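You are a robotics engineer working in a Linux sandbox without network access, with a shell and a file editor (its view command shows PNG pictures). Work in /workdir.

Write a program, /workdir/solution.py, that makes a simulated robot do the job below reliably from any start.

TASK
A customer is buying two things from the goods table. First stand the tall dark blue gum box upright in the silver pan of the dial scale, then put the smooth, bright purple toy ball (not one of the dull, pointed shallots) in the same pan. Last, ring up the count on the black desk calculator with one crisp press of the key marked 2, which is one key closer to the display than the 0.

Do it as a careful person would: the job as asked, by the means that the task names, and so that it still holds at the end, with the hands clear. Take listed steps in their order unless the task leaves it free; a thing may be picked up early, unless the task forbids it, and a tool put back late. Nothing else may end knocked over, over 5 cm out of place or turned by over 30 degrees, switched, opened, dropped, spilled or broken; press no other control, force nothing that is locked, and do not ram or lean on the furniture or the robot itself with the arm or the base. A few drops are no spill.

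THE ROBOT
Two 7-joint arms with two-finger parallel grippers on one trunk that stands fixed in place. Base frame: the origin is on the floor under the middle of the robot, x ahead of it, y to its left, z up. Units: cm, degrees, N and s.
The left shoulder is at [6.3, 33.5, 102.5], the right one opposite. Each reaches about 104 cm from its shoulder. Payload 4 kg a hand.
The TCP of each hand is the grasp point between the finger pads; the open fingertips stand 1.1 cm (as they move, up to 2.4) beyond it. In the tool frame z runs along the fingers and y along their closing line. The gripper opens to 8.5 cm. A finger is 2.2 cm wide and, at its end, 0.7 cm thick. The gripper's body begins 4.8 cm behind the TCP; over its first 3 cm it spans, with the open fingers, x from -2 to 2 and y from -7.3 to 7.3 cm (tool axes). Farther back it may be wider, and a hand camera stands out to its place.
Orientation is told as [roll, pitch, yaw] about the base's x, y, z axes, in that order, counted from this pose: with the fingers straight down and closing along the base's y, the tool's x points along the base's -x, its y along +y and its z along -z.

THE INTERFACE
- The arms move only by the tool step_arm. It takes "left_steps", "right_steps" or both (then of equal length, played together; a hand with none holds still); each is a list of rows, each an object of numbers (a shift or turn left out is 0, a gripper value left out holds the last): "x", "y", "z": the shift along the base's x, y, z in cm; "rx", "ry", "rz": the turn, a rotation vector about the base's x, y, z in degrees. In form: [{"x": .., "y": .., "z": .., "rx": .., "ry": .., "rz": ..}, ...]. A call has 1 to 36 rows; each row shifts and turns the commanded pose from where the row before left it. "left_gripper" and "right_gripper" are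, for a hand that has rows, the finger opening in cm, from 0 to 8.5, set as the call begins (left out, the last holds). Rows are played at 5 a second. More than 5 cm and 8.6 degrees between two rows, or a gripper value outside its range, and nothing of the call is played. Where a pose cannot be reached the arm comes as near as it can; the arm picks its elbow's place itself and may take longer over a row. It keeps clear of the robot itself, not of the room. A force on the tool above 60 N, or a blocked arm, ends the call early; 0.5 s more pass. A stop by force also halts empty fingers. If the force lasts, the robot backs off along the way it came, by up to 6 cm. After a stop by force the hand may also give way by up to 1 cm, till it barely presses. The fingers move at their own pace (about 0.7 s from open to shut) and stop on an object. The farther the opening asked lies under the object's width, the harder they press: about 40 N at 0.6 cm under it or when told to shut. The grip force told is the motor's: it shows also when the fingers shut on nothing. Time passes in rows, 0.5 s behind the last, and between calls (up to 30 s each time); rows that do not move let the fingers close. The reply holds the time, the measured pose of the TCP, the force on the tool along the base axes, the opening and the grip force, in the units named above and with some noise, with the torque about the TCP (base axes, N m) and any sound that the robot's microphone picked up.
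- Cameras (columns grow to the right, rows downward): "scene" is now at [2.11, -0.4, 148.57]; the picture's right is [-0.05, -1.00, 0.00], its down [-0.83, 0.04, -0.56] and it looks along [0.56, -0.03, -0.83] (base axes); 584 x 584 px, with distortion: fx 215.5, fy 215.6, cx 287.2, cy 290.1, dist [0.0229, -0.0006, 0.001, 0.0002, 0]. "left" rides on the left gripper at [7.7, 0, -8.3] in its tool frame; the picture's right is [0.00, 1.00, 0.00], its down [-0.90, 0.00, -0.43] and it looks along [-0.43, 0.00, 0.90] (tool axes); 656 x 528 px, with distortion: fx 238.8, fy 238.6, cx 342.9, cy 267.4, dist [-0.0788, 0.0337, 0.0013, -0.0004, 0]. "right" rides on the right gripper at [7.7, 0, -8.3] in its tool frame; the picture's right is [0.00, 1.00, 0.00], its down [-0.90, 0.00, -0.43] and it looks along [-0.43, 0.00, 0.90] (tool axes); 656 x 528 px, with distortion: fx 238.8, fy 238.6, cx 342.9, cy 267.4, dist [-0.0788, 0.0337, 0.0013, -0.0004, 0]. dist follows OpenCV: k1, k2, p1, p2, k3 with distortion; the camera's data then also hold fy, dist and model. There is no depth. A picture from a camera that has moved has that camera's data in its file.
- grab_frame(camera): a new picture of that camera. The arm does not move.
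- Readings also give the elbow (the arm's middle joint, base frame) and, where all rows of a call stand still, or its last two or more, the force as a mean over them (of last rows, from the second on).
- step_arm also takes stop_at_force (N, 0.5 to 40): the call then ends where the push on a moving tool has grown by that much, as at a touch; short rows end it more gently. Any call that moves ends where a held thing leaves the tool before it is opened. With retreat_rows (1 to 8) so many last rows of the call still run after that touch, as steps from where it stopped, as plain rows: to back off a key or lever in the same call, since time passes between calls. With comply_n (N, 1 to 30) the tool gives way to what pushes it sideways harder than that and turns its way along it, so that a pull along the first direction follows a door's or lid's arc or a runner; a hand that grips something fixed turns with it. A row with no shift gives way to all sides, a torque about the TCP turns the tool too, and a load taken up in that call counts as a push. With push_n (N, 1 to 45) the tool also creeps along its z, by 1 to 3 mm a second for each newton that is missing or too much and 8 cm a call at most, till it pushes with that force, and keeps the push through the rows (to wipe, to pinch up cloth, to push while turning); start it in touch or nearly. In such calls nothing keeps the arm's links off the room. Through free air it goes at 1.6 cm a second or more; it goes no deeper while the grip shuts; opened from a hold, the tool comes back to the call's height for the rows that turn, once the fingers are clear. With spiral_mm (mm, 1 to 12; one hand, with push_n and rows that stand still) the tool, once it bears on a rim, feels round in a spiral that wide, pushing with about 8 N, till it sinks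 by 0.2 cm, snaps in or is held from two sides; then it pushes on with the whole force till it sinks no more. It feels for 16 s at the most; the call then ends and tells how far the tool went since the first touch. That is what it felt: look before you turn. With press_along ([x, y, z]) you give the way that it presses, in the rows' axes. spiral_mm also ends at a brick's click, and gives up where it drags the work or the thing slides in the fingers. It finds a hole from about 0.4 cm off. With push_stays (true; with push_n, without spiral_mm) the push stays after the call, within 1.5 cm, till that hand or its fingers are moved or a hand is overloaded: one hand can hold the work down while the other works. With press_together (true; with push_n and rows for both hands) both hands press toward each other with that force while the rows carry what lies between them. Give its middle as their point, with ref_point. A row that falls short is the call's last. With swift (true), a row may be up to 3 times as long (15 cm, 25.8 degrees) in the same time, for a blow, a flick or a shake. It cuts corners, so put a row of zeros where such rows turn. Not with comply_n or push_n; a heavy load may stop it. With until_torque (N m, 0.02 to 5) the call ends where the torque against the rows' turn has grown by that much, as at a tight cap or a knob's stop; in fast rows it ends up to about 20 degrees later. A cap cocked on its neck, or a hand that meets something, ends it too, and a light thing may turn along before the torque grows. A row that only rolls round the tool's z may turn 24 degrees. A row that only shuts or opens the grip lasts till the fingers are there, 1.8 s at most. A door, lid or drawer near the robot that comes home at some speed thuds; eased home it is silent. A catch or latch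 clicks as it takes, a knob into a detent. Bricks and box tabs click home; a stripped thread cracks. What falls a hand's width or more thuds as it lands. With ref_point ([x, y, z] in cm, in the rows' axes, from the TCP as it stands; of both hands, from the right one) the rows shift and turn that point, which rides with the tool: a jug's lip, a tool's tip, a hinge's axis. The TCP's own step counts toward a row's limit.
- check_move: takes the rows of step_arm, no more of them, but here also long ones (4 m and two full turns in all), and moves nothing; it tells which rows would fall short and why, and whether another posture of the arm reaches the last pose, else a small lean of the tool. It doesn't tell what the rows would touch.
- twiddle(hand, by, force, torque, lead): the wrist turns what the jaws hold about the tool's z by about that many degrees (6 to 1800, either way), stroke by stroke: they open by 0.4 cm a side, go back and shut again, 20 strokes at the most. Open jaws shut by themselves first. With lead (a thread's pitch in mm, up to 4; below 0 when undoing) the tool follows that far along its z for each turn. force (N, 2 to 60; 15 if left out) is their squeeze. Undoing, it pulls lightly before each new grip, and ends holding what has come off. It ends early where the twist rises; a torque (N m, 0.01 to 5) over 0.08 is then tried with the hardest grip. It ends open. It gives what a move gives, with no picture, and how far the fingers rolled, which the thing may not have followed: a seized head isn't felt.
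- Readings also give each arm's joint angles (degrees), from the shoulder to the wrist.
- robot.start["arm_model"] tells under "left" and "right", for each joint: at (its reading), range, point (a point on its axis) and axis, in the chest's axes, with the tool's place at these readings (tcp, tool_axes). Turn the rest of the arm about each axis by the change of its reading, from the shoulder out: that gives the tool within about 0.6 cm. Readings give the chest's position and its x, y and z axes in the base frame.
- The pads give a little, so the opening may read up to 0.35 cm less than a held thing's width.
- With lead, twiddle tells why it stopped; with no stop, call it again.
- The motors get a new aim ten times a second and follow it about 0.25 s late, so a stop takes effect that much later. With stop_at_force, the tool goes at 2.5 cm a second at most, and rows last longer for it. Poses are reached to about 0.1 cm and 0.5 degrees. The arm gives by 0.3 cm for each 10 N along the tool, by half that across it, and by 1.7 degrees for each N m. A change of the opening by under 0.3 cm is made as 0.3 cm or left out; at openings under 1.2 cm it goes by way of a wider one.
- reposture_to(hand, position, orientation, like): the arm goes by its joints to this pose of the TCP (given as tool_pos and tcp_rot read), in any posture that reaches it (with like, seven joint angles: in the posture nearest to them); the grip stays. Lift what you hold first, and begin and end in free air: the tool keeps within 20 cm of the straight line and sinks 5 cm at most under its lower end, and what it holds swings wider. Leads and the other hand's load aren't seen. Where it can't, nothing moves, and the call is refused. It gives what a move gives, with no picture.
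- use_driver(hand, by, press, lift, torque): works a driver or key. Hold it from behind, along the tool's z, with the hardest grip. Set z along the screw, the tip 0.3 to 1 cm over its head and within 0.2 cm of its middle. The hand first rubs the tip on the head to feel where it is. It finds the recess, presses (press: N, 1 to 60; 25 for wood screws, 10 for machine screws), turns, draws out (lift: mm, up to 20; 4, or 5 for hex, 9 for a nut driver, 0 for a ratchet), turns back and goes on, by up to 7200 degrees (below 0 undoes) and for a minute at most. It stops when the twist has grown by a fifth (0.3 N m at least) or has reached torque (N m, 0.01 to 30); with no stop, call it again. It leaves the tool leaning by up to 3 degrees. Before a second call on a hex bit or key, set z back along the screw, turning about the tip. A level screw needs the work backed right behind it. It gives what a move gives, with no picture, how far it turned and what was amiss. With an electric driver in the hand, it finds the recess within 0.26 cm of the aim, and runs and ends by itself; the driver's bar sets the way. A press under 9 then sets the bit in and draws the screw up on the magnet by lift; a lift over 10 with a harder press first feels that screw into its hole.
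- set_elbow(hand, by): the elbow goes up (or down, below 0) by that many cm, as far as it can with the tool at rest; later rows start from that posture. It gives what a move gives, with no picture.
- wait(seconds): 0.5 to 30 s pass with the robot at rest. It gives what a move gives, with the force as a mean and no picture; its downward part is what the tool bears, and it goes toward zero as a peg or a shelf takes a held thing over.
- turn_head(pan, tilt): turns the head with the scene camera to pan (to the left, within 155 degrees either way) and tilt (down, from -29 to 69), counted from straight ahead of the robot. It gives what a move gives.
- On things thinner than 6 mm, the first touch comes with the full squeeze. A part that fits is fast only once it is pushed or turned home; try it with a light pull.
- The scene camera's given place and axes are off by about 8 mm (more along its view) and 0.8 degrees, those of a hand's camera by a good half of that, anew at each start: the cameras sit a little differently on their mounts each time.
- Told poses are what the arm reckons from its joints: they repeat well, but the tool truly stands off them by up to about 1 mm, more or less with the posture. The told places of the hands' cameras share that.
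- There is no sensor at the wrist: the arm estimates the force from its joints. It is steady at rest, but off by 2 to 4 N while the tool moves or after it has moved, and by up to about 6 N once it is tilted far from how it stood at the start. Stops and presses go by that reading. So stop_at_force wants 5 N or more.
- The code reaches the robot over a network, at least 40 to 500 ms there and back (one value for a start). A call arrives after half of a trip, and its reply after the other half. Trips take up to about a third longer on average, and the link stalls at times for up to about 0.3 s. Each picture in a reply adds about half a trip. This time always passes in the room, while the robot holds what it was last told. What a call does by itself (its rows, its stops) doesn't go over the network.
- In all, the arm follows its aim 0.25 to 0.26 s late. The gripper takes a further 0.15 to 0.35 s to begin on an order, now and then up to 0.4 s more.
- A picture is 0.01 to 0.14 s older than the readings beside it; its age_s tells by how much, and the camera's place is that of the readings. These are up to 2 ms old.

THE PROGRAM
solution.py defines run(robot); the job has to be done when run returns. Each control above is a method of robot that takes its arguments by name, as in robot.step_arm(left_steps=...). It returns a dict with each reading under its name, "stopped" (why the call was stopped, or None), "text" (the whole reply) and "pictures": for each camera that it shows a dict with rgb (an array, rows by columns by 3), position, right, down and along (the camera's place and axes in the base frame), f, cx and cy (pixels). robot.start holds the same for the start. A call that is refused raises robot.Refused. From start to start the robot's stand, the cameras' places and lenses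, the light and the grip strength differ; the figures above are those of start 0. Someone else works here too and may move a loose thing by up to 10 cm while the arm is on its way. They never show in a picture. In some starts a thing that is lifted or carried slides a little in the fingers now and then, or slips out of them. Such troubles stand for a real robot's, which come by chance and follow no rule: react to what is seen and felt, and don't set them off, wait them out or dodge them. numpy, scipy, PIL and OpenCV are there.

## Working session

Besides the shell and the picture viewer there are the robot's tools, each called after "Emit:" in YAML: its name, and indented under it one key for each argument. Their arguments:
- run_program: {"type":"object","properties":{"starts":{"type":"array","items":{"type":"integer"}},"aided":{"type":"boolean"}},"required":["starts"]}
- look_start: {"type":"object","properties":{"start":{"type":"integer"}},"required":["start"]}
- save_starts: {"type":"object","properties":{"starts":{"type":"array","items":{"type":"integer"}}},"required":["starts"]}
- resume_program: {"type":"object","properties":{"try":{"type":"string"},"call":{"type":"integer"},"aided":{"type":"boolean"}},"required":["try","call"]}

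Start 0 reads:
clock: 0.0
left_tool_pos: [35.73, 11.79, 119.2]
left_tcp_rot: [0.0, 0.0, 0.1]
left_ft_force: [0.0, 0.0, 0.0]
left_wrist_torque: [0.0, 0.0, 0.0]
left_grip_width: 8.51
left_grip_force: 0.1
left_joint angles: [28.9, 8.0, -7.9, 71.1, 1.1, 101.0, 143.4]
left_elbow: [11.32, 30.7, 144.18]
right_tool_pos: [39.14, -24.22, 117.24]
right_tcp_rot: [0.1, -0.2, 0.0]
right_ft_force: [0.0, 0.0, 0.0]
right_wrist_torque: [0.0, 0.0, 0.0]
right_grip_width: 8.51
right_grip_force: 0.0
right_joint angles: [-43.4, 14.8, -76.8, 77.7, 14.6, 98.4, 149.2]
right_elbow: [12.71, -40.69, 143.29]
chest position: [0.0, -0.0, 102.48]
chest axes: [[1.0, 0.0005, 0.0], [-0.0005, 1.0, 0.0], [0.0, 0.0, 1.0]]
head pan, tilt: [-2.9, 55.8]
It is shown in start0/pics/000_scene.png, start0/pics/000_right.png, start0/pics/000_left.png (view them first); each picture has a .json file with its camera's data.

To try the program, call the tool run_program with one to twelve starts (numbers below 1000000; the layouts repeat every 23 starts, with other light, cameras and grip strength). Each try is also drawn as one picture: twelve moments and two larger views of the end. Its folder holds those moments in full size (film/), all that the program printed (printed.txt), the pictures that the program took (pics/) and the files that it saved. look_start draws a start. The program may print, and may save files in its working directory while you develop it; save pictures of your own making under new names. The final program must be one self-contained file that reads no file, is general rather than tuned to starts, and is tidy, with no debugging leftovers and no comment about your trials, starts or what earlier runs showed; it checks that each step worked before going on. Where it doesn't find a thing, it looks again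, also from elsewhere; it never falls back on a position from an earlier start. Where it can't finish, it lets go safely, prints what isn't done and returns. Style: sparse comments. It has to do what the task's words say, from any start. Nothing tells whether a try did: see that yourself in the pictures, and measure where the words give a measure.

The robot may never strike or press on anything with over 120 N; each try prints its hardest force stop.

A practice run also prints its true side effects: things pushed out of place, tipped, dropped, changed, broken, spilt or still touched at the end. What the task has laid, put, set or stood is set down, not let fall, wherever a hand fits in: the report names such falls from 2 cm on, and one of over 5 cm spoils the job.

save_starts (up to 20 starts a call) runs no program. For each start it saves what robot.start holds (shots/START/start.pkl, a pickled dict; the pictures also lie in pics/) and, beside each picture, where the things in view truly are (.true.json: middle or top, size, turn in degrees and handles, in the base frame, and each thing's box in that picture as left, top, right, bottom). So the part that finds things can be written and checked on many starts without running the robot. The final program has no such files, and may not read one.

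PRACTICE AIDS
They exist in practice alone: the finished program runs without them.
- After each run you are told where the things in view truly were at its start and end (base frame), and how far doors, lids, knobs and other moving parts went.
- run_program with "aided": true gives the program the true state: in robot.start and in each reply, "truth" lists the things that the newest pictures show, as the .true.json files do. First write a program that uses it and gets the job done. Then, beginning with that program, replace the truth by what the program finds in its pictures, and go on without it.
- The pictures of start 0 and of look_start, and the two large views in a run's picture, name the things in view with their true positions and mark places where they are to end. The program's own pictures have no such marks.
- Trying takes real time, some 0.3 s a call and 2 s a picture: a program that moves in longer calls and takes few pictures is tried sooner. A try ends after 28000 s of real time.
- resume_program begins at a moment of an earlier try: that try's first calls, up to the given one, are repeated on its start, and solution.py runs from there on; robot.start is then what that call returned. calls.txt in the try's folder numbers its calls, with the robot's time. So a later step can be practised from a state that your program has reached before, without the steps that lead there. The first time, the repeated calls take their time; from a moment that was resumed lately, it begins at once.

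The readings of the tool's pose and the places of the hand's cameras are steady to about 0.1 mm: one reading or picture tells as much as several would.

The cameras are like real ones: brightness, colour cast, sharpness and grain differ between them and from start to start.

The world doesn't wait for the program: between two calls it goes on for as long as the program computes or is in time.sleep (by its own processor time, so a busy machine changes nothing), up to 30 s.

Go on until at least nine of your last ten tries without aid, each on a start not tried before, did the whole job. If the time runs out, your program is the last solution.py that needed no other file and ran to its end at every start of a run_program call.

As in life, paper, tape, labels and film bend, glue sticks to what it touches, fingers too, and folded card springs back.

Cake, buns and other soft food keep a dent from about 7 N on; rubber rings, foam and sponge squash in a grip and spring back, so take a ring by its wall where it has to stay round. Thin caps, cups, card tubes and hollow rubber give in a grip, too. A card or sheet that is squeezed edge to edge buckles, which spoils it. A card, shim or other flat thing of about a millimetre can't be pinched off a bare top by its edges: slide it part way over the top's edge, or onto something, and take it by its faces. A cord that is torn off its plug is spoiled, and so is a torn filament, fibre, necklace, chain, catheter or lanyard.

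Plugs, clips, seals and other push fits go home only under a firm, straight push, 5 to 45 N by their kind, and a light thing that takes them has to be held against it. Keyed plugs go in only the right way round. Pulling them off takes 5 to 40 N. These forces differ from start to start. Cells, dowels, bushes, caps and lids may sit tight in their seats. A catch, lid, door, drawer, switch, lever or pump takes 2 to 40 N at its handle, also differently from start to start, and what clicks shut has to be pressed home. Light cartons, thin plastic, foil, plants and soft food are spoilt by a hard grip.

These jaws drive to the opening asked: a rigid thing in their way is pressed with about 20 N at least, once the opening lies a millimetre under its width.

```bash
cd /workdir; ls -laR . | head -50; cat start0/pics/*.json; nproc; free -g; python3 -V; pip list 2>/dev/null
```

```text
.:
total 16
drwxr-xr-x  4 agent agent 4096 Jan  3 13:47 .
drwxr-xr-x 22 root  root  4096 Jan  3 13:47 ..
drwxr-xr-x  2 agent agent 4096 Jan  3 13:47 pics
drwxr-xr-x  3 agent agent 4096 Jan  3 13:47 start0

./pics:
total 8
drwxr-xr-x 2 agent agent 4096 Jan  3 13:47 .
drwxr-xr-x 4 agent agent 4096 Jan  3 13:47 ..

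./start0:
total 12
drwxr-xr-x 3 agent agent 4096 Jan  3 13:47 .
drwxr-xr-x 4 agent agent 4096 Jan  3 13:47 ..
drwxr-xr-x 2 agent agent 4096 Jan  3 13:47 pics

./start0/pics:
total 1308
drwxr-xr-x 2 agent agent   4096 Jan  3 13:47 .
drwxr-xr-x 3 agent agent   4096 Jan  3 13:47 ..
-rw-r--r-- 1 agent agent    264 Jan  1  1970 000_left.json
-rw-r--r-- 1 agent agent 416589 Jan  1  1970 000_left.png
-rw-r--r-- 1 agent agent    271 Jan  1  1970 000_right.json
-rw-r--r-- 1 agent agent 450895 Jan  1  1970 000_right.png
-rw-r--r-- 1 agent agent    271 Jan  1  1970 000_scene.json
-rw-r--r-- 1 agent agent 445285 Jan  1  1970 000_scene.png
{"position": [28.1, 11.73, 127.42], "right": [-0.0024, 1.0, 0.0], "down": [0.9028, 0.0021, 0.43], "along": [0.43, 0.0011, -0.9028], "f": 238.8, "cx": 342.9, "cy": 267.4, "fy": 238.6, "dist": [-0.0788, 0.0337, 0.0013, -0.0004, 0], "model": "radial", "age_s": 0.036}{"position": [31.39, -24.26, 125.69], "right": [-0.0004, 1.0, 0.0007], "down": [0.9016, -0.0, 0.4327], "along": [0.4327, 0.0009, -0.9016], "f": 238.8, "cx": 342.9, "cy": 267.4, "fy": 238.6, "dist": [-0.0788, 0.0337, 0.0013, -0.0004, 0], "model": "radial", "age_s": 0.021}{"position": [2.11, -0.4, 148.57], "right": [-0.0509, -0.9987, 0.0], "down": [-0.8259, 0.0421, -0.5622], "along": [0.5615, -0.0286, -0.827], "f": 215.5, "cx": 287.2, "cy": 290.1, "fy": 215.6, "dist": [0.0229, -0.0006, 0.001, 0.0002, 0], "model": "radial", "age_s": 0.023}2
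               total        used        free      shared  buff/cache   available
Mem:               3           0           3           0           0           3
Swap:              0           0           0
Python 3.13.15
```

View /workdir/start0/pics/000_scene.png

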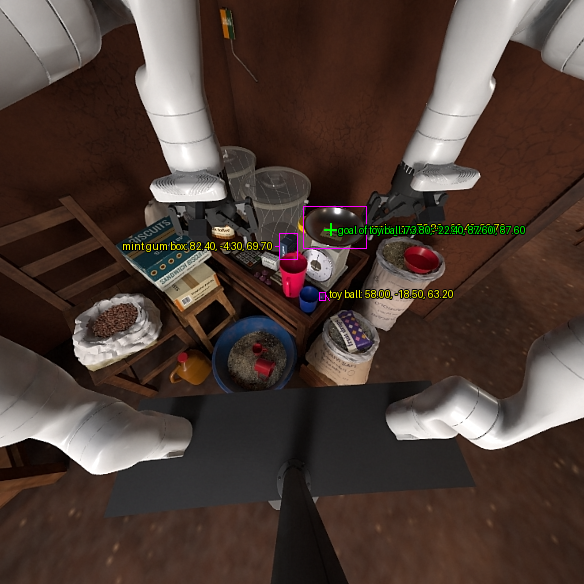

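View /workdir/start0/pics/000_right.png

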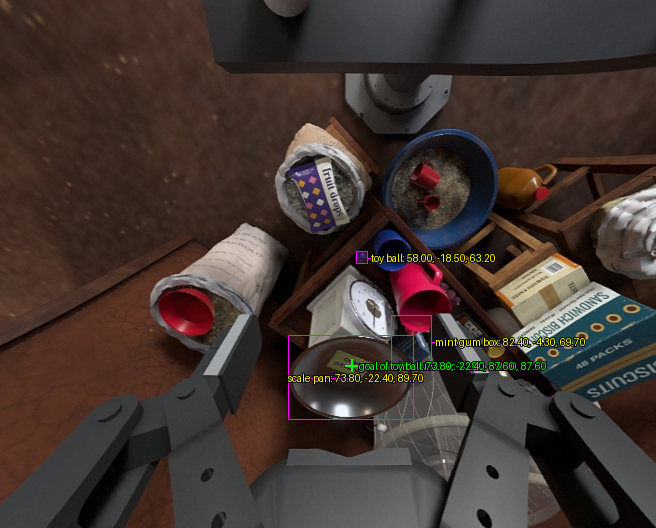

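View /workdir/start0/pics/000_left.png

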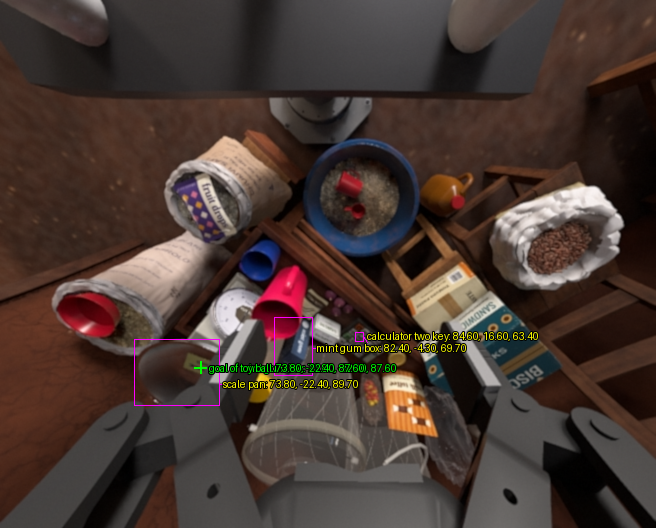

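Emit:
save_starts:
  starts: [0,1,2,3,4,5,6,7,8,9,10,11,12,13,14,15,16,17,18,19]

```text
shots/0: start.pkl, pics/000_scene.true.json, pics/000_right.true.json, pics/000_left.true.json
shots/1: start.pkl, pics/000_scene.true.json, pics/000_right.true.json, pics/000_left.true.json
shots/2: start.pkl, pics/000_scene.true.json, pics/000_right.true.json, pics/000_left.true.json
shots/3: start.pkl, pics/000_scene.true.json, pics/000_right.true.json, pics/000_left.true.json
shots/4: start.pkl, pics/000_scene.true.json, pics/000_right.true.json, pics/000_left.true.json
shots/5: start.pkl, pics/000_scene.true.json, pics/000_right.true.json, pics/000_left.true.json
shots/6: start.pkl, pics/000_scene.true.json, pics/000_right.true.json, pics/000_left.true.json
shots/7: start.pkl, pics/000_scene.true.json, pics/000_right.true.json, pics/000_left.true.json
shots/8: start.pkl, pics/000_scene.true.json, pics/000_right.true.json, pics/000_left.true.json
shots/9: start.pkl, pics/000_scene.true.json, pics/000_right.true.json, pics/000_left.true.json
shots/10: start.pkl, pics/000_scene.true.json, pics/000_right.true.json, pics/000_left.true.json
shots/11: start.pkl, pics/000_scene.true.json, pics/000_right.true.json, pics/000_left.true.json
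shots/12: start.pkl, pics/000_scene.true.json, pics/000_right.true.json, pics/000_left.true.json
shots/13: start.pkl, pics/000_scene.true.json, pics/000_right.true.json, pics/000_left.true.json
shots/14: start.pkl, pics/000_scene.true.json, pics/000_right.true.json, pics/000_left.true.json
shots/15: start.pkl, pics/000_scene.true.json, pics/000_right.true.json, pics/000_left.true.json
shots/16: start.pkl, pics/000_scene.true.json, pics/000_right.true.json, pics/000_left.true.json
shots/17: start.pkl, pics/000_scene.true.json, pics/000_right.true.json, pics/000_left.true.json
shots/18: start.pkl, pics/000_scene.true.json, pics/000_right.true.json, pics/000_left.true.json
shots/19: start.pkl, pics/000_scene.true.json, pics/000_right.true.json, pics/000_left.true.json
```

Emit:
look_start:
  start: 1

```text
clock: 0.0
left_tool_pos: [36.41, 9.44, 115.76]
left_tcp_rot: [0.0, 0.0, 0.1]
left_ft_force: [0.0, 0.0, 0.0]
left_wrist_torque: [0.0, 0.0, 0.0]
left_grip_width: 8.53
left_grip_force: 0.1
left_joint angles: [35.6, 9.9, -2.6, 75.1, 0.4, 95.0, 141.9]
left_elbow: [12.19, 29.31, 143.91]
right_tool_pos: [39.44, -23.59, 118.71]
right_tcp_rot: [0.0, 0.0, 0.1]
right_ft_force: [0.0, 0.0, 0.0]
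right_wrist_torque: [0.0, 0.0, 0.0]
right_grip_width: 8.53
right_grip_force: 0.1
right_joint angles: [-38.8, 15.5, -74.5, 73.8, 15.2, 101.5, 148.1]
right_elbow: [13.71, -40.5, 143.2]
chest position: [-0.01, 0.0, 102.48]
chest axes: [[1.0, 0.0004, 0.0], [-0.0004, 1.0, 0.0], [0.0, 0.0, 1.0]]
head pan, tilt: [-8.4, 48.5]
pictures: runs/002_start1/pics/000_scene.png, runs/002_start1/pics/000_right.png, runs/002_start1/pics/000_left.png
```

Emit:
save_starts:
  starts: [20,21,22,23,24,25,26,27,28,29,30,31,32,33,34,35,36,37,38,39]

```text
shots/20: start.pkl, pics/000_scene.true.json, pics/000_right.true.json, pics/000_left.true.json
shots/21: start.pkl, pics/000_scene.true.json, pics/000_right.true.json, pics/000_left.true.json
shots/22: start.pkl, pics/000_scene.true.json, pics/000_right.true.json, pics/000_left.true.json
shots/23: start.pkl, pics/000_scene.true.json, pics/000_right.true.json, pics/000_left.true.json
shots/24: start.pkl, pics/000_scene.true.json, pics/000_right.true.json, pics/000_left.true.json
shots/25: start.pkl, pics/000_scene.true.json, pics/000_right.true.json, pics/000_left.true.json
shots/26: start.pkl, pics/000_scene.true.json, pics/000_right.true.json, pics/000_left.true.json
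shots/27: start.pkl, pics/000_scene.true.json, pics/000_right.true.json, pics/000_left.true.json
shots/28: start.pkl, pics/000_scene.true.json, pics/000_right.true.json, pics/000_left.true.json
shots/29: start.pkl, pics/000_scene.true.json, pics/000_right.true.json, pics/000_left.true.json
shots/30: start.pkl, pics/000_scene.true.json, pics/000_right.true.json, pics/000_left.true.json
shots/31: start.pkl, pics/000_scene.true.json, pics/000_right.true.json, pics/000_left.true.json
shots/32: start.pkl, pics/000_scene.true.json, pics/000_right.true.json, pics/000_left.true.json
shots/33: start.pkl, pics/000_scene.true.json, pics/000_right.true.json, pics/000_left.true.json
shots/34: start.pkl, pics/000_scene.true.json, pics/000_right.true.json, pics/000_left.true.json
shots/35: start.pkl, pics/000_scene.true.json, pics/000_right.true.json, pics/000_left.true.json
shots/36: start.pkl, pics/000_scene.true.json, pics/000_right.true.json, pics/000_left.true.json
shots/37: start.pkl, pics/000_scene.true.json, pics/000_right.true.json, pics/000_left.true.json
shots/38: start.pkl, pics/000_scene.true.json, pics/000_right.true.json, pics/000_left.true.json
shots/39: start.pkl, pics/000_scene.true.json, pics/000_right.true.json, pics/000_left.true.json
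```

```bash
cd /workdir; cat > lst.py <<'E'
import pickle,json,glob
for i in range(40):
    s=pickle.load(open(f'shots/{i}/start.pkl','rb'))
    T={}
    for c in ['scene','left','right']:
        for t in json.load(open(f'shots/{i}/pics/000_{c}.true.json'))['things']:
            d=T.setdefault(t['name'],dict(t,vis=''))
            if 'box' in t: d['vis']+=c[0]
    print(i,s['head pan, tilt'],s['chest position'], s['pictures']['scene']['rgb'].shape,s['pictures']['left']['rgb'].shape,s['pictures']['left']['f'],s['left_tool_pos'],s['right_tool_pos'])
    for n,t in T.items(): print('    ',n,t['centre'],t.get('size'),t.get('yaw'),t.get('foot_top_z'),t['vis'])
E
python3 lst.py
```

```text
0 [-2.9, 55.8] [0.0, -0.0, 102.48] (584, 584, 3) (528, 656, 3) 238.8 [35.73, 11.79, 119.2] [39.14, -24.22, 117.24]
     mint gum box [82.4, -4.3, 69.7] [4.8, 8.5, 16.5] -130.0 [61.5, 78.0] slr
     scale pan [73.8, -22.4, 89.7] [25.4, 25.4, 5.5] -132.0 [86.9, 92.4] slr
     toy ball [58.0, -18.5, 63.2] [3.4, 3.4, 3.4] -134.0 [61.5, 64.9] sr
     calculator two key [84.6, 16.6, 63.4] None None None l
1 [-8.4, 48.5] [-0.01, 0.0, 102.48] (584, 584, 3) (528, 656, 3) 238.8 [36.41, 9.44, 115.76] [39.44, -23.59, 118.71]
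     mint gum box [79.9, -3.7, 69.7] [4.8, 8.5, 16.5] -131.0 [61.5, 78.0] slr
     scale pan [71.1, -21.8, 89.7] [25.4, 25.4, 5.5] -133.0 [86.9, 92.4] slr
     toy ball [55.4, -17.7, 63.2] [3.4, 3.4, 3.4] -135.0 [61.5, 64.9] sr
     calculator two key [82.3, 17.1, 63.4] None None None slr
     price card [71.1, -21.8, 87.4] None None None slr
2 [-15.3, 51.5] [-0.01, 0.0, 102.48] (584, 584, 3) (528, 656, 3) 238.8 [43.36, 15.16, 112.44] [39.23, -24.1, 112.5]
     mint gum box [82.3, -2.1, 69.7] [4.8, 8.5, 16.5] -133.0 [61.5, 78.0] slr
     scale pan [72.9, -19.8, 89.7] [25.4, 25.4, 5.5] -135.0 [86.9, 92.4] slr
     toy ball [57.4, -15.2, 63.2] [3.4, 3.4, 3.4] -137.0 [61.5, 64.9] sr
     calculator two key [85.5, 18.6, 63.4] None None None sl
     price card [72.9, -19.8, 87.4] None None None slr
3 [1.6, 43.0] [-0.01, 0.02, 102.49] (584, 584, 3) (528, 656, 3) 238.8 [43.91, 13.54, 112.42] [34.12, -15.91, 120.01]
     mint gum box [82.3, 5.5, 69.7] [4.8, 8.5, 16.5] -125.0 [61.5, 78.0] slr
     scale pan [75.5, -13.4, 89.7] [25.4, 25.4, 5.5] -127.0 [86.9, 92.4] slr
     toy ball [59.5, -11.1, 63.2] [3.4, 3.4, 3.4] -129.0 [61.5, 64.9] sr
     calculator two key [82.5, 26.4, 63.4] None None None l
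4 [1.5, 48.1] [0.01, -0.01, 102.48] (584, 584, 3) (528, 656, 3) 238.8 [44.34, 12.2, 112.41] [32.71, -18.56, 119.07]
     mint gum box [79.8, 2.5, 69.7] [4.8, 8.5, 16.5] -127.0 [61.5, 78.0] slr
     scale pan [72.2, -16.1, 89.7] [25.4, 25.4, 5.5] -129.0 [86.9, 92.4] slr
     toy ball [56.3, -13.1, 63.2] [3.4, 3.4, 3.4] -131.0 [61.5, 64.9] slr
     calculator two key [80.9, 23.4, 63.4] None None None sl
5 [2.1, 37.3] [0.01, -0.01, 102.47] (584, 584, 3) (528, 656, 3) 238.8 [35.69, 11.9, 119.53] [38.74, -24.6, 116.64]
     mint gum box [80.5, 0.8, 69.7] [4.8, 8.5, 16.5] -129.0 [61.5, 78.0] slr
     scale pan [72.4, -17.6, 89.7] [25.4, 25.4, 5.5] -131.0 [86.9, 92.4] slr
     toy ball [56.6, -14.2, 63.2] [3.4, 3.4, 3.4] -133.0 [61.5, 64.9] slr
     calculator two key [82.2, 21.6, 63.4] None None None lr
6 [4.5, 47.1] [-0.0, -0.01, 102.49] (584, 584, 3) (528, 656, 3) 238.8 [34.02, 16.06, 119.97] [32.81, -18.47, 121.08]
     mint gum box [83.7, 3.9, 69.7] [4.8, 8.5, 16.5] -125.0 [61.5, 78.0] slr
     scale pan [76.6, -14.9, 89.7] [25.4, 25.4, 5.5] -127.0 [86.9, 92.4] slr
     toy ball [60.6, -12.3, 63.2] [3.4, 3.4, 3.4] -129.0 [61.5, 64.9] sr
     calculator two key [84.2, 24.8, 63.4] None None None l
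7 [-2.4, 49.7] [0.01, -0.01, 102.46] (584, 584, 3) (528, 656, 3) 238.8 [43.95, 13.66, 112.45] [37.13, -27.14, 117.69]
     mint gum box [77.8, -8.0, 69.7] [4.8, 8.5, 16.5] -135.0 [61.5, 78.0] slr
     scale pan [67.6, -25.3, 89.7] [25.4, 25.4, 5.5] -137.0 [86.9, 92.4] slr
     toy ball [52.3, -20.0, 63.2] [3.4, 3.4, 3.4] -139.0 [61.5, 64.9] sr
     calculator two key [82.0, 12.6, 63.4] None None None l
     price card [67.6, -25.3, 87.4] None None None slr
8 [-11.8, 52.8] [0.0, -0.0, 102.49] (584, 584, 3) (528, 656, 3) 238.8 [45.23, 8.45, 112.4] [33.6, -16.92, 121.41]
     mint gum box [82.9, -6.3, 69.7] [4.8, 8.5, 16.5] -136.0 [61.5, 78.0] slr
     scale pan [72.5, -23.5, 89.7] [25.4, 25.4, 5.5] -138.0 [86.9, 92.4] slr
     toy ball [57.2, -18.0, 63.2] [3.4, 3.4, 3.4] -140.0 [61.5, 64.9] slr
     calculator two key [87.3, 14.2, 63.4] None None None sl
9 [-19.6, 42.9] [-0.01, 0.0, 102.49] (584, 584, 3) (528, 656, 3) 238.8 [37.22, 5.27, 121.27] [32.16, -19.49, 122.48]
     mint gum box [84.8, -8.8, 69.7] [4.8, 8.5, 16.5] -135.0 [61.5, 78.0] slr
     scale pan [74.6, -26.2, 89.7] [25.4, 25.4, 5.5] -137.0 [86.9, 92.4] slr
     toy ball [59.3, -20.9, 63.2] [3.4, 3.4, 3.4] -139.0 [61.5, 64.9] slr
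     calculator two key [88.9, 11.7, 63.4] None None None l
10 [-7.0, 53.3] [0.01, -0.02, 102.47] (584, 584, 3) (528, 656, 3) 238.8 [37.05, 6.59, 115.6] [39.39, -23.7, 117.43]
     mint gum box [77.2, -8.9, 69.7] [4.8, 8.5, 16.5] -136.0 [61.5, 78.0] slr
     scale pan [66.9, -26.1, 89.7] [25.4, 25.4, 5.5] -138.0 [86.9, 92.4] slr
     toy ball [51.6, -20.7, 63.2] [3.4, 3.4, 3.4] -140.0 [61.5, 64.9] slr
     calculator two key [81.5, 11.6, 63.4] None None None sl
     price card [66.9, -26.1, 87.4] None None None slr
11 [-2.3, 46.0] [0.0, 0.0, 102.48] (584, 584, 3) (528, 656, 3) 238.8 [36.54, 8.76, 120.8] [40.1, -22.4, 116.74]
     mint gum box [82.5, -6.8, 69.7] [4.8, 8.5, 16.5] -136.0 [61.5, 78.0] slr
     scale pan [72.1, -24.0, 89.7] [25.4, 25.4, 5.5] -138.0 [86.9, 92.4] slr
     toy ball [56.8, -18.5, 63.2] [3.4, 3.4, 3.4] -140.0 [61.5, 64.9] slr
     calculator two key [86.9, 13.6, 63.4] None None None l
     price card [72.1, -24.0, 87.4] None None None slr
12 [-0.5, 53.3] [-0.01, -0.02, 102.48] (584, 584, 3) (528, 656, 3) 238.8 [35.79, 11.77, 119.8] [41.18, -20.54, 115.14]
     mint gum box [84.5, 0.4, 69.7] [4.8, 8.5, 16.5] -128.0 [61.5, 78.0] slr
     scale pan [76.5, -18.0, 89.7] [25.4, 25.4, 5.5] -130.0 [86.9, 92.4] slr
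     toy ball [60.6, -14.6, 63.2] [3.4, 3.4, 3.4] -132.0 [61.5, 64.9] slr
     calculator two key [86.1, 21.3, 63.4] None None None sl
13 [-12.8, 54.6] [-0.02, -0.02, 102.48] (584, 584, 3) (528, 656, 3) 238.8 [35.67, 12.02, 119.24] [40.27, -22.36, 116.06]
     mint gum box [80.0, 4.5, 69.7] [4.8, 8.5, 16.5] -125.0 [61.5, 78.0] sl
     scale pan [73.0, -14.3, 89.7] [25.4, 25.4, 5.5] -127.0 [86.9, 92.4] slr
     toy ball [56.9, -11.8, 63.2] [3.4, 3.4, 3.4] -129.0 [61.5, 64.9] slr
     calculator two key [80.5, 25.4, 63.4] None None None slr
     price card [73.0, -14.3, 87.4] None None None slr
14 [-13.3, 43.7] [0.01, -0.0, 102.5] (584, 584, 3) (528, 656, 3) 238.8 [35.43, 12.65, 120.3] [32.75, -18.41, 120.04]
     mint gum box [79.2, 0.3, 69.7] [4.8, 8.5, 16.5] -131.0 [61.5, 78.0] slr
     scale pan [70.4, -17.7, 89.7] [25.4, 25.4, 5.5] -133.0 [86.9, 92.4] slr
     toy ball [54.7, -13.7, 63.2] [3.4, 3.4, 3.4] -135.0 [61.5, 64.9] slr
     calculator two key [81.6, 21.1, 63.4] None None None l
15 [-1.9, 47.7] [0.01, -0.02, 102.48] (584, 584, 3) (528, 656, 3) 238.8 [34.42, 15.21, 118.77] [33.36, -17.34, 121.57]
     mint gum box [76.5, 6.5, 69.7] [4.8, 8.5, 16.5] -124.0 [61.5, 78.0] slr
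     scale pan [69.9, -12.5, 89.7] [25.4, 25.4, 5.5] -126.0 [86.9, 92.4] slr
     toy ball [53.8, -10.3, 63.2] [3.4, 3.4, 3.4] -128.0 [61.5, 64.9] slr
     calculator two key [76.6, 27.4, 63.4] None None None slr
16 [-7.2, 50.8] [0.01, 0.02, 102.47] (584, 584, 3) (528, 656, 3) 238.8 [36.15, 10.39, 114.96] [36.31, -28.09, 119.56]
     mint gum box [80.5, -7.0, 69.7] [4.8, 8.5, 16.5] -134.0 [61.5, 78.0] slr
     scale pan [70.6, -24.5, 89.7] [25.4, 25.4, 5.5] -136.0 [86.9, 92.4] slr
     toy ball [55.2, -19.4, 63.2] [3.4, 3.4, 3.4] -138.0 [61.5, 64.9] sr
     calculator two key [84.3, 13.6, 63.4] None None None l
17 [-4.4, 43.9] [0.01, 0.02, 102.49] (584, 584, 3) (528, 656, 3) 238.8 [35.77, 11.71, 120.49] [39.83, -23.07, 112.47]
     mint gum box [80.4, 1.7, 69.7] [4.8, 8.5, 16.5] -126.0 [61.5, 78.0] slr
     scale pan [73.0, -17.0, 89.7] [25.4, 25.4, 5.5] -128.0 [86.9, 92.4] slr
     toy ball [57.1, -14.2, 63.2] [3.4, 3.4, 3.4] -130.0 [61.5, 64.9] slr
     calculator two key [81.2, 22.6, 63.4] None None None slr
     price card [73.0, -17.0, 87.4] None None None sr
18 [-2.8, 48.7] [-0.0, 0.01, 102.49] (584, 584, 3) (528, 656, 3) 238.8 [44.03, 13.18, 112.42] [40.4, -22.04, 112.46]
     mint gum box [82.1, -4.1, 69.7] [4.8, 8.5, 16.5] -135.0 [61.5, 78.0] slr
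     scale pan [72.1, -21.5, 89.7] [25.4, 25.4, 5.5] -137.0 [86.9, 92.4] slr
     toy ball [56.7, -16.4, 63.2] [3.4, 3.4, 3.4] -139.0 [61.5, 64.9] sr
     calculator two key [86.1, 16.4, 63.4] None None None sl
     price card [72.1, -21.5, 87.4] None None None slr
19 [-9.3, 48.7] [-0.01, -0.01, 102.48] (584, 584, 3) (528, 656, 3) 238.8 [44.95, 9.78, 112.39] [35.56, -29.19, 116.42]
     mint gum box [79.0, -9.3, 69.7] [4.8, 8.5, 16.5] -135.0 [61.5, 78.0] slr
     scale pan [69.1, -26.7, 89.7] [25.4, 25.4, 5.5] -137.0 [86.9, 92.4] slr
     toy ball [53.7, -21.6, 63.2] [3.4, 3.4, 3.4] -139.0 [61.5, 64.9] sr
     calculator two key [82.9, 11.3, 63.4] None None None sl
     price card [69.1, -26.7, 87.4] None None None slr
20 [-12.0, 46.9] [-0.01, -0.0, 102.46] (584, 584, 3) (528, 656, 3) 238.8 [35.91, 11.2, 119.63] [38.51, -25.16, 119.36]
     mint gum box [83.0, -7.9, 69.7] [4.8, 8.5, 16.5] -136.0 [61.5, 78.0] slr
     scale pan [72.6, -25.1, 89.7] [25.4, 25.4, 5.5] -138.0 [86.9, 92.4] slr
     toy ball [57.3, -19.7, 63.2] [3.4, 3.4, 3.4] -140.0 [61.5, 64.9] slr
     calculator two key [87.2, 12.6, 63.4] None None None sl
21 [-22.7, 42.1] [-0.03, 0.0, 102.47] (584, 584, 3) (528, 656, 3) 238.8 [37.17, 5.09, 119.48] [31.91, -20.01, 121.16]
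     mint gum box [81.7, -10.0, 69.7] [4.8, 8.5, 16.5] -138.0 [61.5, 78.0] slr
     scale pan [70.8, -26.9, 89.7] [25.4, 25.4, 5.5] -140.0 [86.9, 92.4] slr
     toy ball [55.7, -21.0, 63.2] [3.4, 3.4, 3.4] -142.0 [61.5, 64.9] slr
     calculator two key [86.6, 10.3, 63.4] None None None sl
22 [-13.0, 40.1] [0.01, -0.01, 102.46] (584, 584, 3) (528, 656, 3) 238.8 [44.7, 10.79, 112.42] [32.13, -19.6, 120.76]
     mint gum box [80.4, -3.0, 69.7] [4.8, 8.5, 16.5] -132.0 [61.5, 78.0] slr
     scale pan [71.3, -20.9, 89.7] [25.4, 25.4, 5.5] -134.0 [86.9, 92.4] slr
     toy ball [55.6, -16.6, 63.2] [3.4, 3.4, 3.4] -136.0 [61.5, 64.9] slr
     calculator two key [83.2, 17.8, 63.4] None None None sl
23 [-16.0, 46.5] [-0.03, -0.01, 102.48] (584, 584, 3) (528, 656, 3) 238.8 [35.29, 12.92, 120.51] [33.81, -16.51, 119.74]
     mint gum box [82.4, -4.3, 69.7] [4.8, 8.5, 16.5] -130.0 [61.5, 78.0] slr
     scale pan [73.8, -22.4, 89.7] [25.4, 25.4, 5.5] -132.0 [86.9, 92.4] slr
     toy ball [58.0, -18.5, 63.2] [3.4, 3.4, 3.4] -134.0 [61.5, 64.9] sr
     calculator two key [84.6, 16.6, 63.4] None None None sl
24 [-1.5, 44.4] [-0.01, -0.0, 102.47] (584, 584, 3) (528, 656, 3) 238.8 [43.13, 16.01, 112.42] [38.16, -25.8, 119.97]
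     mint gum box [79.9, -3.7, 69.7] [4.8, 8.5, 16.5] -131.0 [61.5, 78.0] slr
     scale pan [71.1, -21.8, 89.7] [25.4, 25.4, 5.5] -133.0 [86.9, 92.4] slr
     toy ball [55.4, -17.7, 63.2] [3.4, 3.4, 3.4] -135.0 [61.5, 64.9] sr
     calculator two key [82.3, 17.1, 63.4] None None None lr
25 [-17.9, 50.9] [0.0, 0.0, 102.49] (584, 584, 3) (528, 656, 3) 238.8 [36.83, 7.52, 120.75] [41.38, -19.91, 112.45]
     mint gum box [82.3, -2.1, 69.7] [4.8, 8.5, 16.5] -133.0 [61.5, 78.0] slr
     scale pan [72.9, -19.8, 89.7] [25.4, 25.4, 5.5] -135.0 [86.9, 92.4] slr
     toy ball [57.4, -15.2, 63.2] [3.4, 3.4, 3.4] -137.0 [61.5, 64.9] slr
     calculator two key [85.5, 18.6, 63.4] None None None sl
     price card [72.9, -19.8, 87.4] None None None sr
26 [-7.9, 37.5] [0.01, 0.0, 102.48] (584, 584, 3) (528, 656, 3) 238.8 [34.33, 15.39, 119.67] [35.65, -12.18, 118.35]
     mint gum box [82.3, 5.5, 69.7] [4.8, 8.5, 16.5] -125.0 [61.5, 78.0] slr
     scale pan [75.5, -13.4, 89.7] [25.4, 25.4, 5.5] -127.0 [86.9, 92.4] slr
     toy ball [59.5, -11.1, 63.2] [3.4, 3.4, 3.4] -129.0 [61.5, 64.9] sr
     calculator two key [82.5, 26.5, 63.4] None None None sl
27 [-3.9, 42.8] [0.01, 0.0, 102.49] (584, 584, 3) (528, 656, 3) 238.8 [34.29, 15.47, 119.24] [39.48, -23.5, 116.32]
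     mint gum box [79.8, 2.5, 69.7] [4.8, 8.5, 16.5] -127.0 [61.5, 78.0] slr
     scale pan [72.2, -16.1, 89.7] [25.4, 25.4, 5.5] -129.0 [86.9, 92.4] slr
     toy ball [56.3, -13.1, 63.2] [3.4, 3.4, 3.4] -131.0 [61.5, 64.9] sr
     calculator two key [80.9, 23.4, 63.4] None None None lr
     price card [72.2, -16.1, 87.4] None None None slr
28 [-9.9, 50.6] [0.01, 0.0, 102.49] (584, 584, 3) (528, 656, 3) 238.8 [43.89, 13.68, 112.4] [32.54, -18.89, 120.81]
     mint gum box [80.5, 0.7, 69.7] [4.8, 8.5, 16.5] -129.0 [61.5, 78.0] slr
     scale pan [72.4, -17.6, 89.7] [25.4, 25.4, 5.5] -131.0 [86.9, 92.4] slr
     toy ball [56.6, -14.2, 63.2] [3.4, 3.4, 3.4] -133.0 [61.5, 64.9] sr
     calculator two key [82.2, 21.6, 63.4] None None None sl
29 [5.3, 45.9] [0.01, 0.0, 102.49] (584, 584, 3) (528, 656, 3) 238.8 [34.29, 15.55, 119.35] [42.85, -16.59, 112.49]
     mint gum box [83.7, 3.9, 69.7] [4.8, 8.5, 16.5] -125.0 [61.5, 78.0] slr
     scale pan [76.6, -14.9, 89.7] [25.4, 25.4, 5.5] -127.0 [86.9, 92.4] slr
     toy ball [60.6, -12.3, 63.2] [3.4, 3.4, 3.4] -129.0 [61.5, 64.9] sr
     calculator two key [84.2, 24.8, 63.4] None None None lr
     price card [76.6, -14.9, 87.4] None None None slr
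30 [-10.8, 53.3] [0.02, -0.0, 102.48] (584, 584, 3) (528, 656, 3) 238.8 [44.9, 9.85, 112.42] [38.3, -25.4, 115.73]
     mint gum box [77.8, -8.0, 69.7] [4.8, 8.5, 16.5] -135.0 [61.5, 78.0] slr
     scale pan [67.6, -25.3, 89.7] [25.4, 25.4, 5.5] -137.0 [86.9, 92.4] slr
     toy ball [52.3, -20.0, 63.2] [3.4, 3.4, 3.4] -139.0 [61.5, 64.9] slr
     calculator two key [82.0, 12.6, 63.4] None None None sl
     price card [67.6, -25.3, 87.4] None None None slr
31 [-4.3, 49.1] [0.01, -0.01, 102.47] (584, 584, 3) (528, 656, 3) 238.8 [37.1, 6.21, 114.59] [30.48, -22.06, 123.3]
     mint gum box [82.9, -6.3, 69.7] [4.8, 8.5, 16.5] -136.0 [61.5, 78.0] slr
     scale pan [72.5, -23.5, 89.7] [25.4, 25.4, 5.5] -138.0 [86.9, 92.4] slr
     toy ball [57.2, -18.0, 63.2] [3.4, 3.4, 3.4] -140.0 [61.5, 64.9] slr
     calculator two key [87.3, 14.2, 63.4] None None None sl
32 [-7.6, 44.9] [-0.0, -0.0, 102.47] (584, 584, 3) (528, 656, 3) 238.8 [44.32, 12.25, 112.42] [30.94, -21.4, 121.89]
     mint gum box [84.8, -8.8, 69.7] [4.8, 8.5, 16.5] -135.0 [61.5, 78.0] slr
     scale pan [74.6, -26.1, 89.7] [25.4, 25.4, 5.5] -137.0 [86.9, 92.4] slr
     toy ball [59.3, -20.9, 63.2] [3.4, 3.4, 3.4] -139.0 [61.5, 64.9] sr
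     calculator two key [88.9, 11.7, 63.4] None None None sl
33 [-18.9, 52.9] [0.01, -0.0, 102.49] (584, 584, 3) (528, 656, 3) 238.8 [36.9, 7.52, 116.08] [36.07, -28.51, 118.88]
     mint gum box [77.2, -8.9, 69.7] [4.8, 8.5, 16.5] -136.0 [61.5, 78.0] slr
     scale pan [66.9, -26.1, 89.7] [25.4, 25.4, 5.5] -138.0 [86.9, 92.4] slr
     toy ball [51.6, -20.7, 63.2] [3.4, 3.4, 3.4] -140.0 [61.5, 64.9] slr
     calculator two key [81.5, 11.6, 63.4] None None None sl
     price card [66.9, -26.1, 87.4] None None None slr
34 [-14.4, 46.9] [-0.01, 0.0, 102.49] (584, 584, 3) (528, 656, 3) 238.8 [36.28, 9.96, 115.21] [36.98, -27.11, 120.8]
     mint gum box [82.5, -6.8, 69.7] [4.8, 8.5, 16.5] -136.0 [61.5, 78.0] slr
     scale pan [72.1, -24.0, 89.7] [25.4, 25.4, 5.5] -138.0 [86.9, 92.4] slr
     toy ball [56.8, -18.5, 63.2] [3.4, 3.4, 3.4] -140.0 [61.5, 64.9] slr
     calculator two key [86.9, 13.6, 63.4] None None None l
35 [-5.4, 38.5] [0.0, 0.0, 102.47] (584, 584, 3) (528, 656, 3) 238.8 [35.89, 11.21, 115.06] [34.31, -15.24, 121.03]
     mint gum box [84.5, 0.4, 69.7] [4.8, 8.5, 16.5] -128.0 [61.5, 78.0] slr
     scale pan [76.5, -18.0, 89.7] [25.4, 25.4, 5.5] -130.0 [86.9, 92.4] slr
     toy ball [60.6, -14.7, 63.2] [3.4, 3.4, 3.4] -132.0 [61.5, 64.9] sr
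     calculator two key [86.1, 21.2, 63.4] None None None sl
36 [1.4, 54.5] [0.01, -0.0, 102.48] (584, 584, 3) (528, 656, 3) 238.8 [43.47, 15.0, 112.43] [32.51, -18.89, 120.61]
     mint gum box [80.0, 4.5, 69.7] [4.8, 8.5, 16.5] -125.0 [61.5, 78.0] slr
     scale pan [73.0, -14.3, 89.7] [25.4, 25.4, 5.5] -127.0 [86.9, 92.4] slr
     toy ball [56.9, -11.8, 63.2] [3.4, 3.4, 3.4] -129.0 [61.5, 64.9] sr
     calculator two key [80.5, 25.4, 63.4] None None None l
37 [-1.3, 38.3] [0.01, 0.0, 102.49] (584, 584, 3) (528, 656, 3) 238.8 [42.39, 17.78, 112.4] [31.73, -20.23, 123.3]
     mint gum box [79.2, 0.3, 69.7] [4.8, 8.5, 16.5] -131.0 [61.5, 78.0] slr
     scale pan [70.4, -17.7, 89.7] [25.4, 25.4, 5.5] -133.0 [86.9, 92.4] slr
     toy ball [54.7, -13.7, 63.2] [3.4, 3.4, 3.4] -135.0 [61.5, 64.9] sr
     calculator two key [81.6, 21.1, 63.4] None None None l
38 [2.7, 52.6] [-0.01, 0.0, 102.49] (584, 584, 3) (528, 656, 3) 238.8 [40.98, 20.87, 112.43] [33.06, -17.99, 119.53]
     mint gum box [76.5, 6.5, 69.7] [4.8, 8.5, 16.5] -124.0 [61.5, 78.0] slr
     scale pan [69.9, -12.5, 89.7] [25.4, 25.4, 5.5] -126.0 [86.9, 92.4] slr
     toy ball [53.8, -10.3, 63.2] [3.4, 3.4, 3.4] -128.0 [61.5, 64.9] sr
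     calculator two key [76.6, 27.4, 63.4] None None None slr
39 [-3.2, 48.5] [0.02, -0.02, 102.47] (584, 584, 3) (528, 656, 3) 238.8 [44.47, 11.66, 112.43] [33.33, -17.39, 119.28]
     mint gum box [80.5, -7.0, 69.7] [4.8, 8.5, 16.5] -134.0 [61.5, 78.0] slr
     scale pan [70.6, -24.5, 89.7] [25.4, 25.4, 5.5] -136.0 [86.9, 92.4] slr
     toy ball [55.2, -19.4, 63.2] [3.4, 3.4, 3.4] -138.0 [61.5, 64.9] sr
     calculator two key [84.3, 13.6, 63.4] None None None l
```

```bash
cd /workdir; cat > crop.py <<'E'
import sys,cv2
def crop(p,x0,y0,x1,y1,s,out,g=1.0):
    import numpy as np
    im=cv2.imread(p)[y0:y1,x0:x1]
    im=cv2.resize(im,None,fx=s,fy=s,interpolation=cv2.INTER_CUBIC)
    if g!=1: im=(255*(im/255.)**g).astype('uint8')
    cv2.imwrite(out,im)
if __name__=='__main__':
    a=sys.argv
    crop(a[1],*map(int,a[2:6]),float(a[6]),a[7],float(a[8]) if len(a)>8 else 1.0)
E
mkdir -p v; python3 crop.py shots/1/pics/000_scene.png 170 160 400 370 4.5 v/a.png 0.7; python3 crop.py shots/13/pics/000_left.png 150 200 480 480 3.2 v/b.png 0.7;python3 crop.py shots/1/pics/000_right.png 250 200 560 480 3.2 v/c.png 0.7
```

```text
(no output)
```

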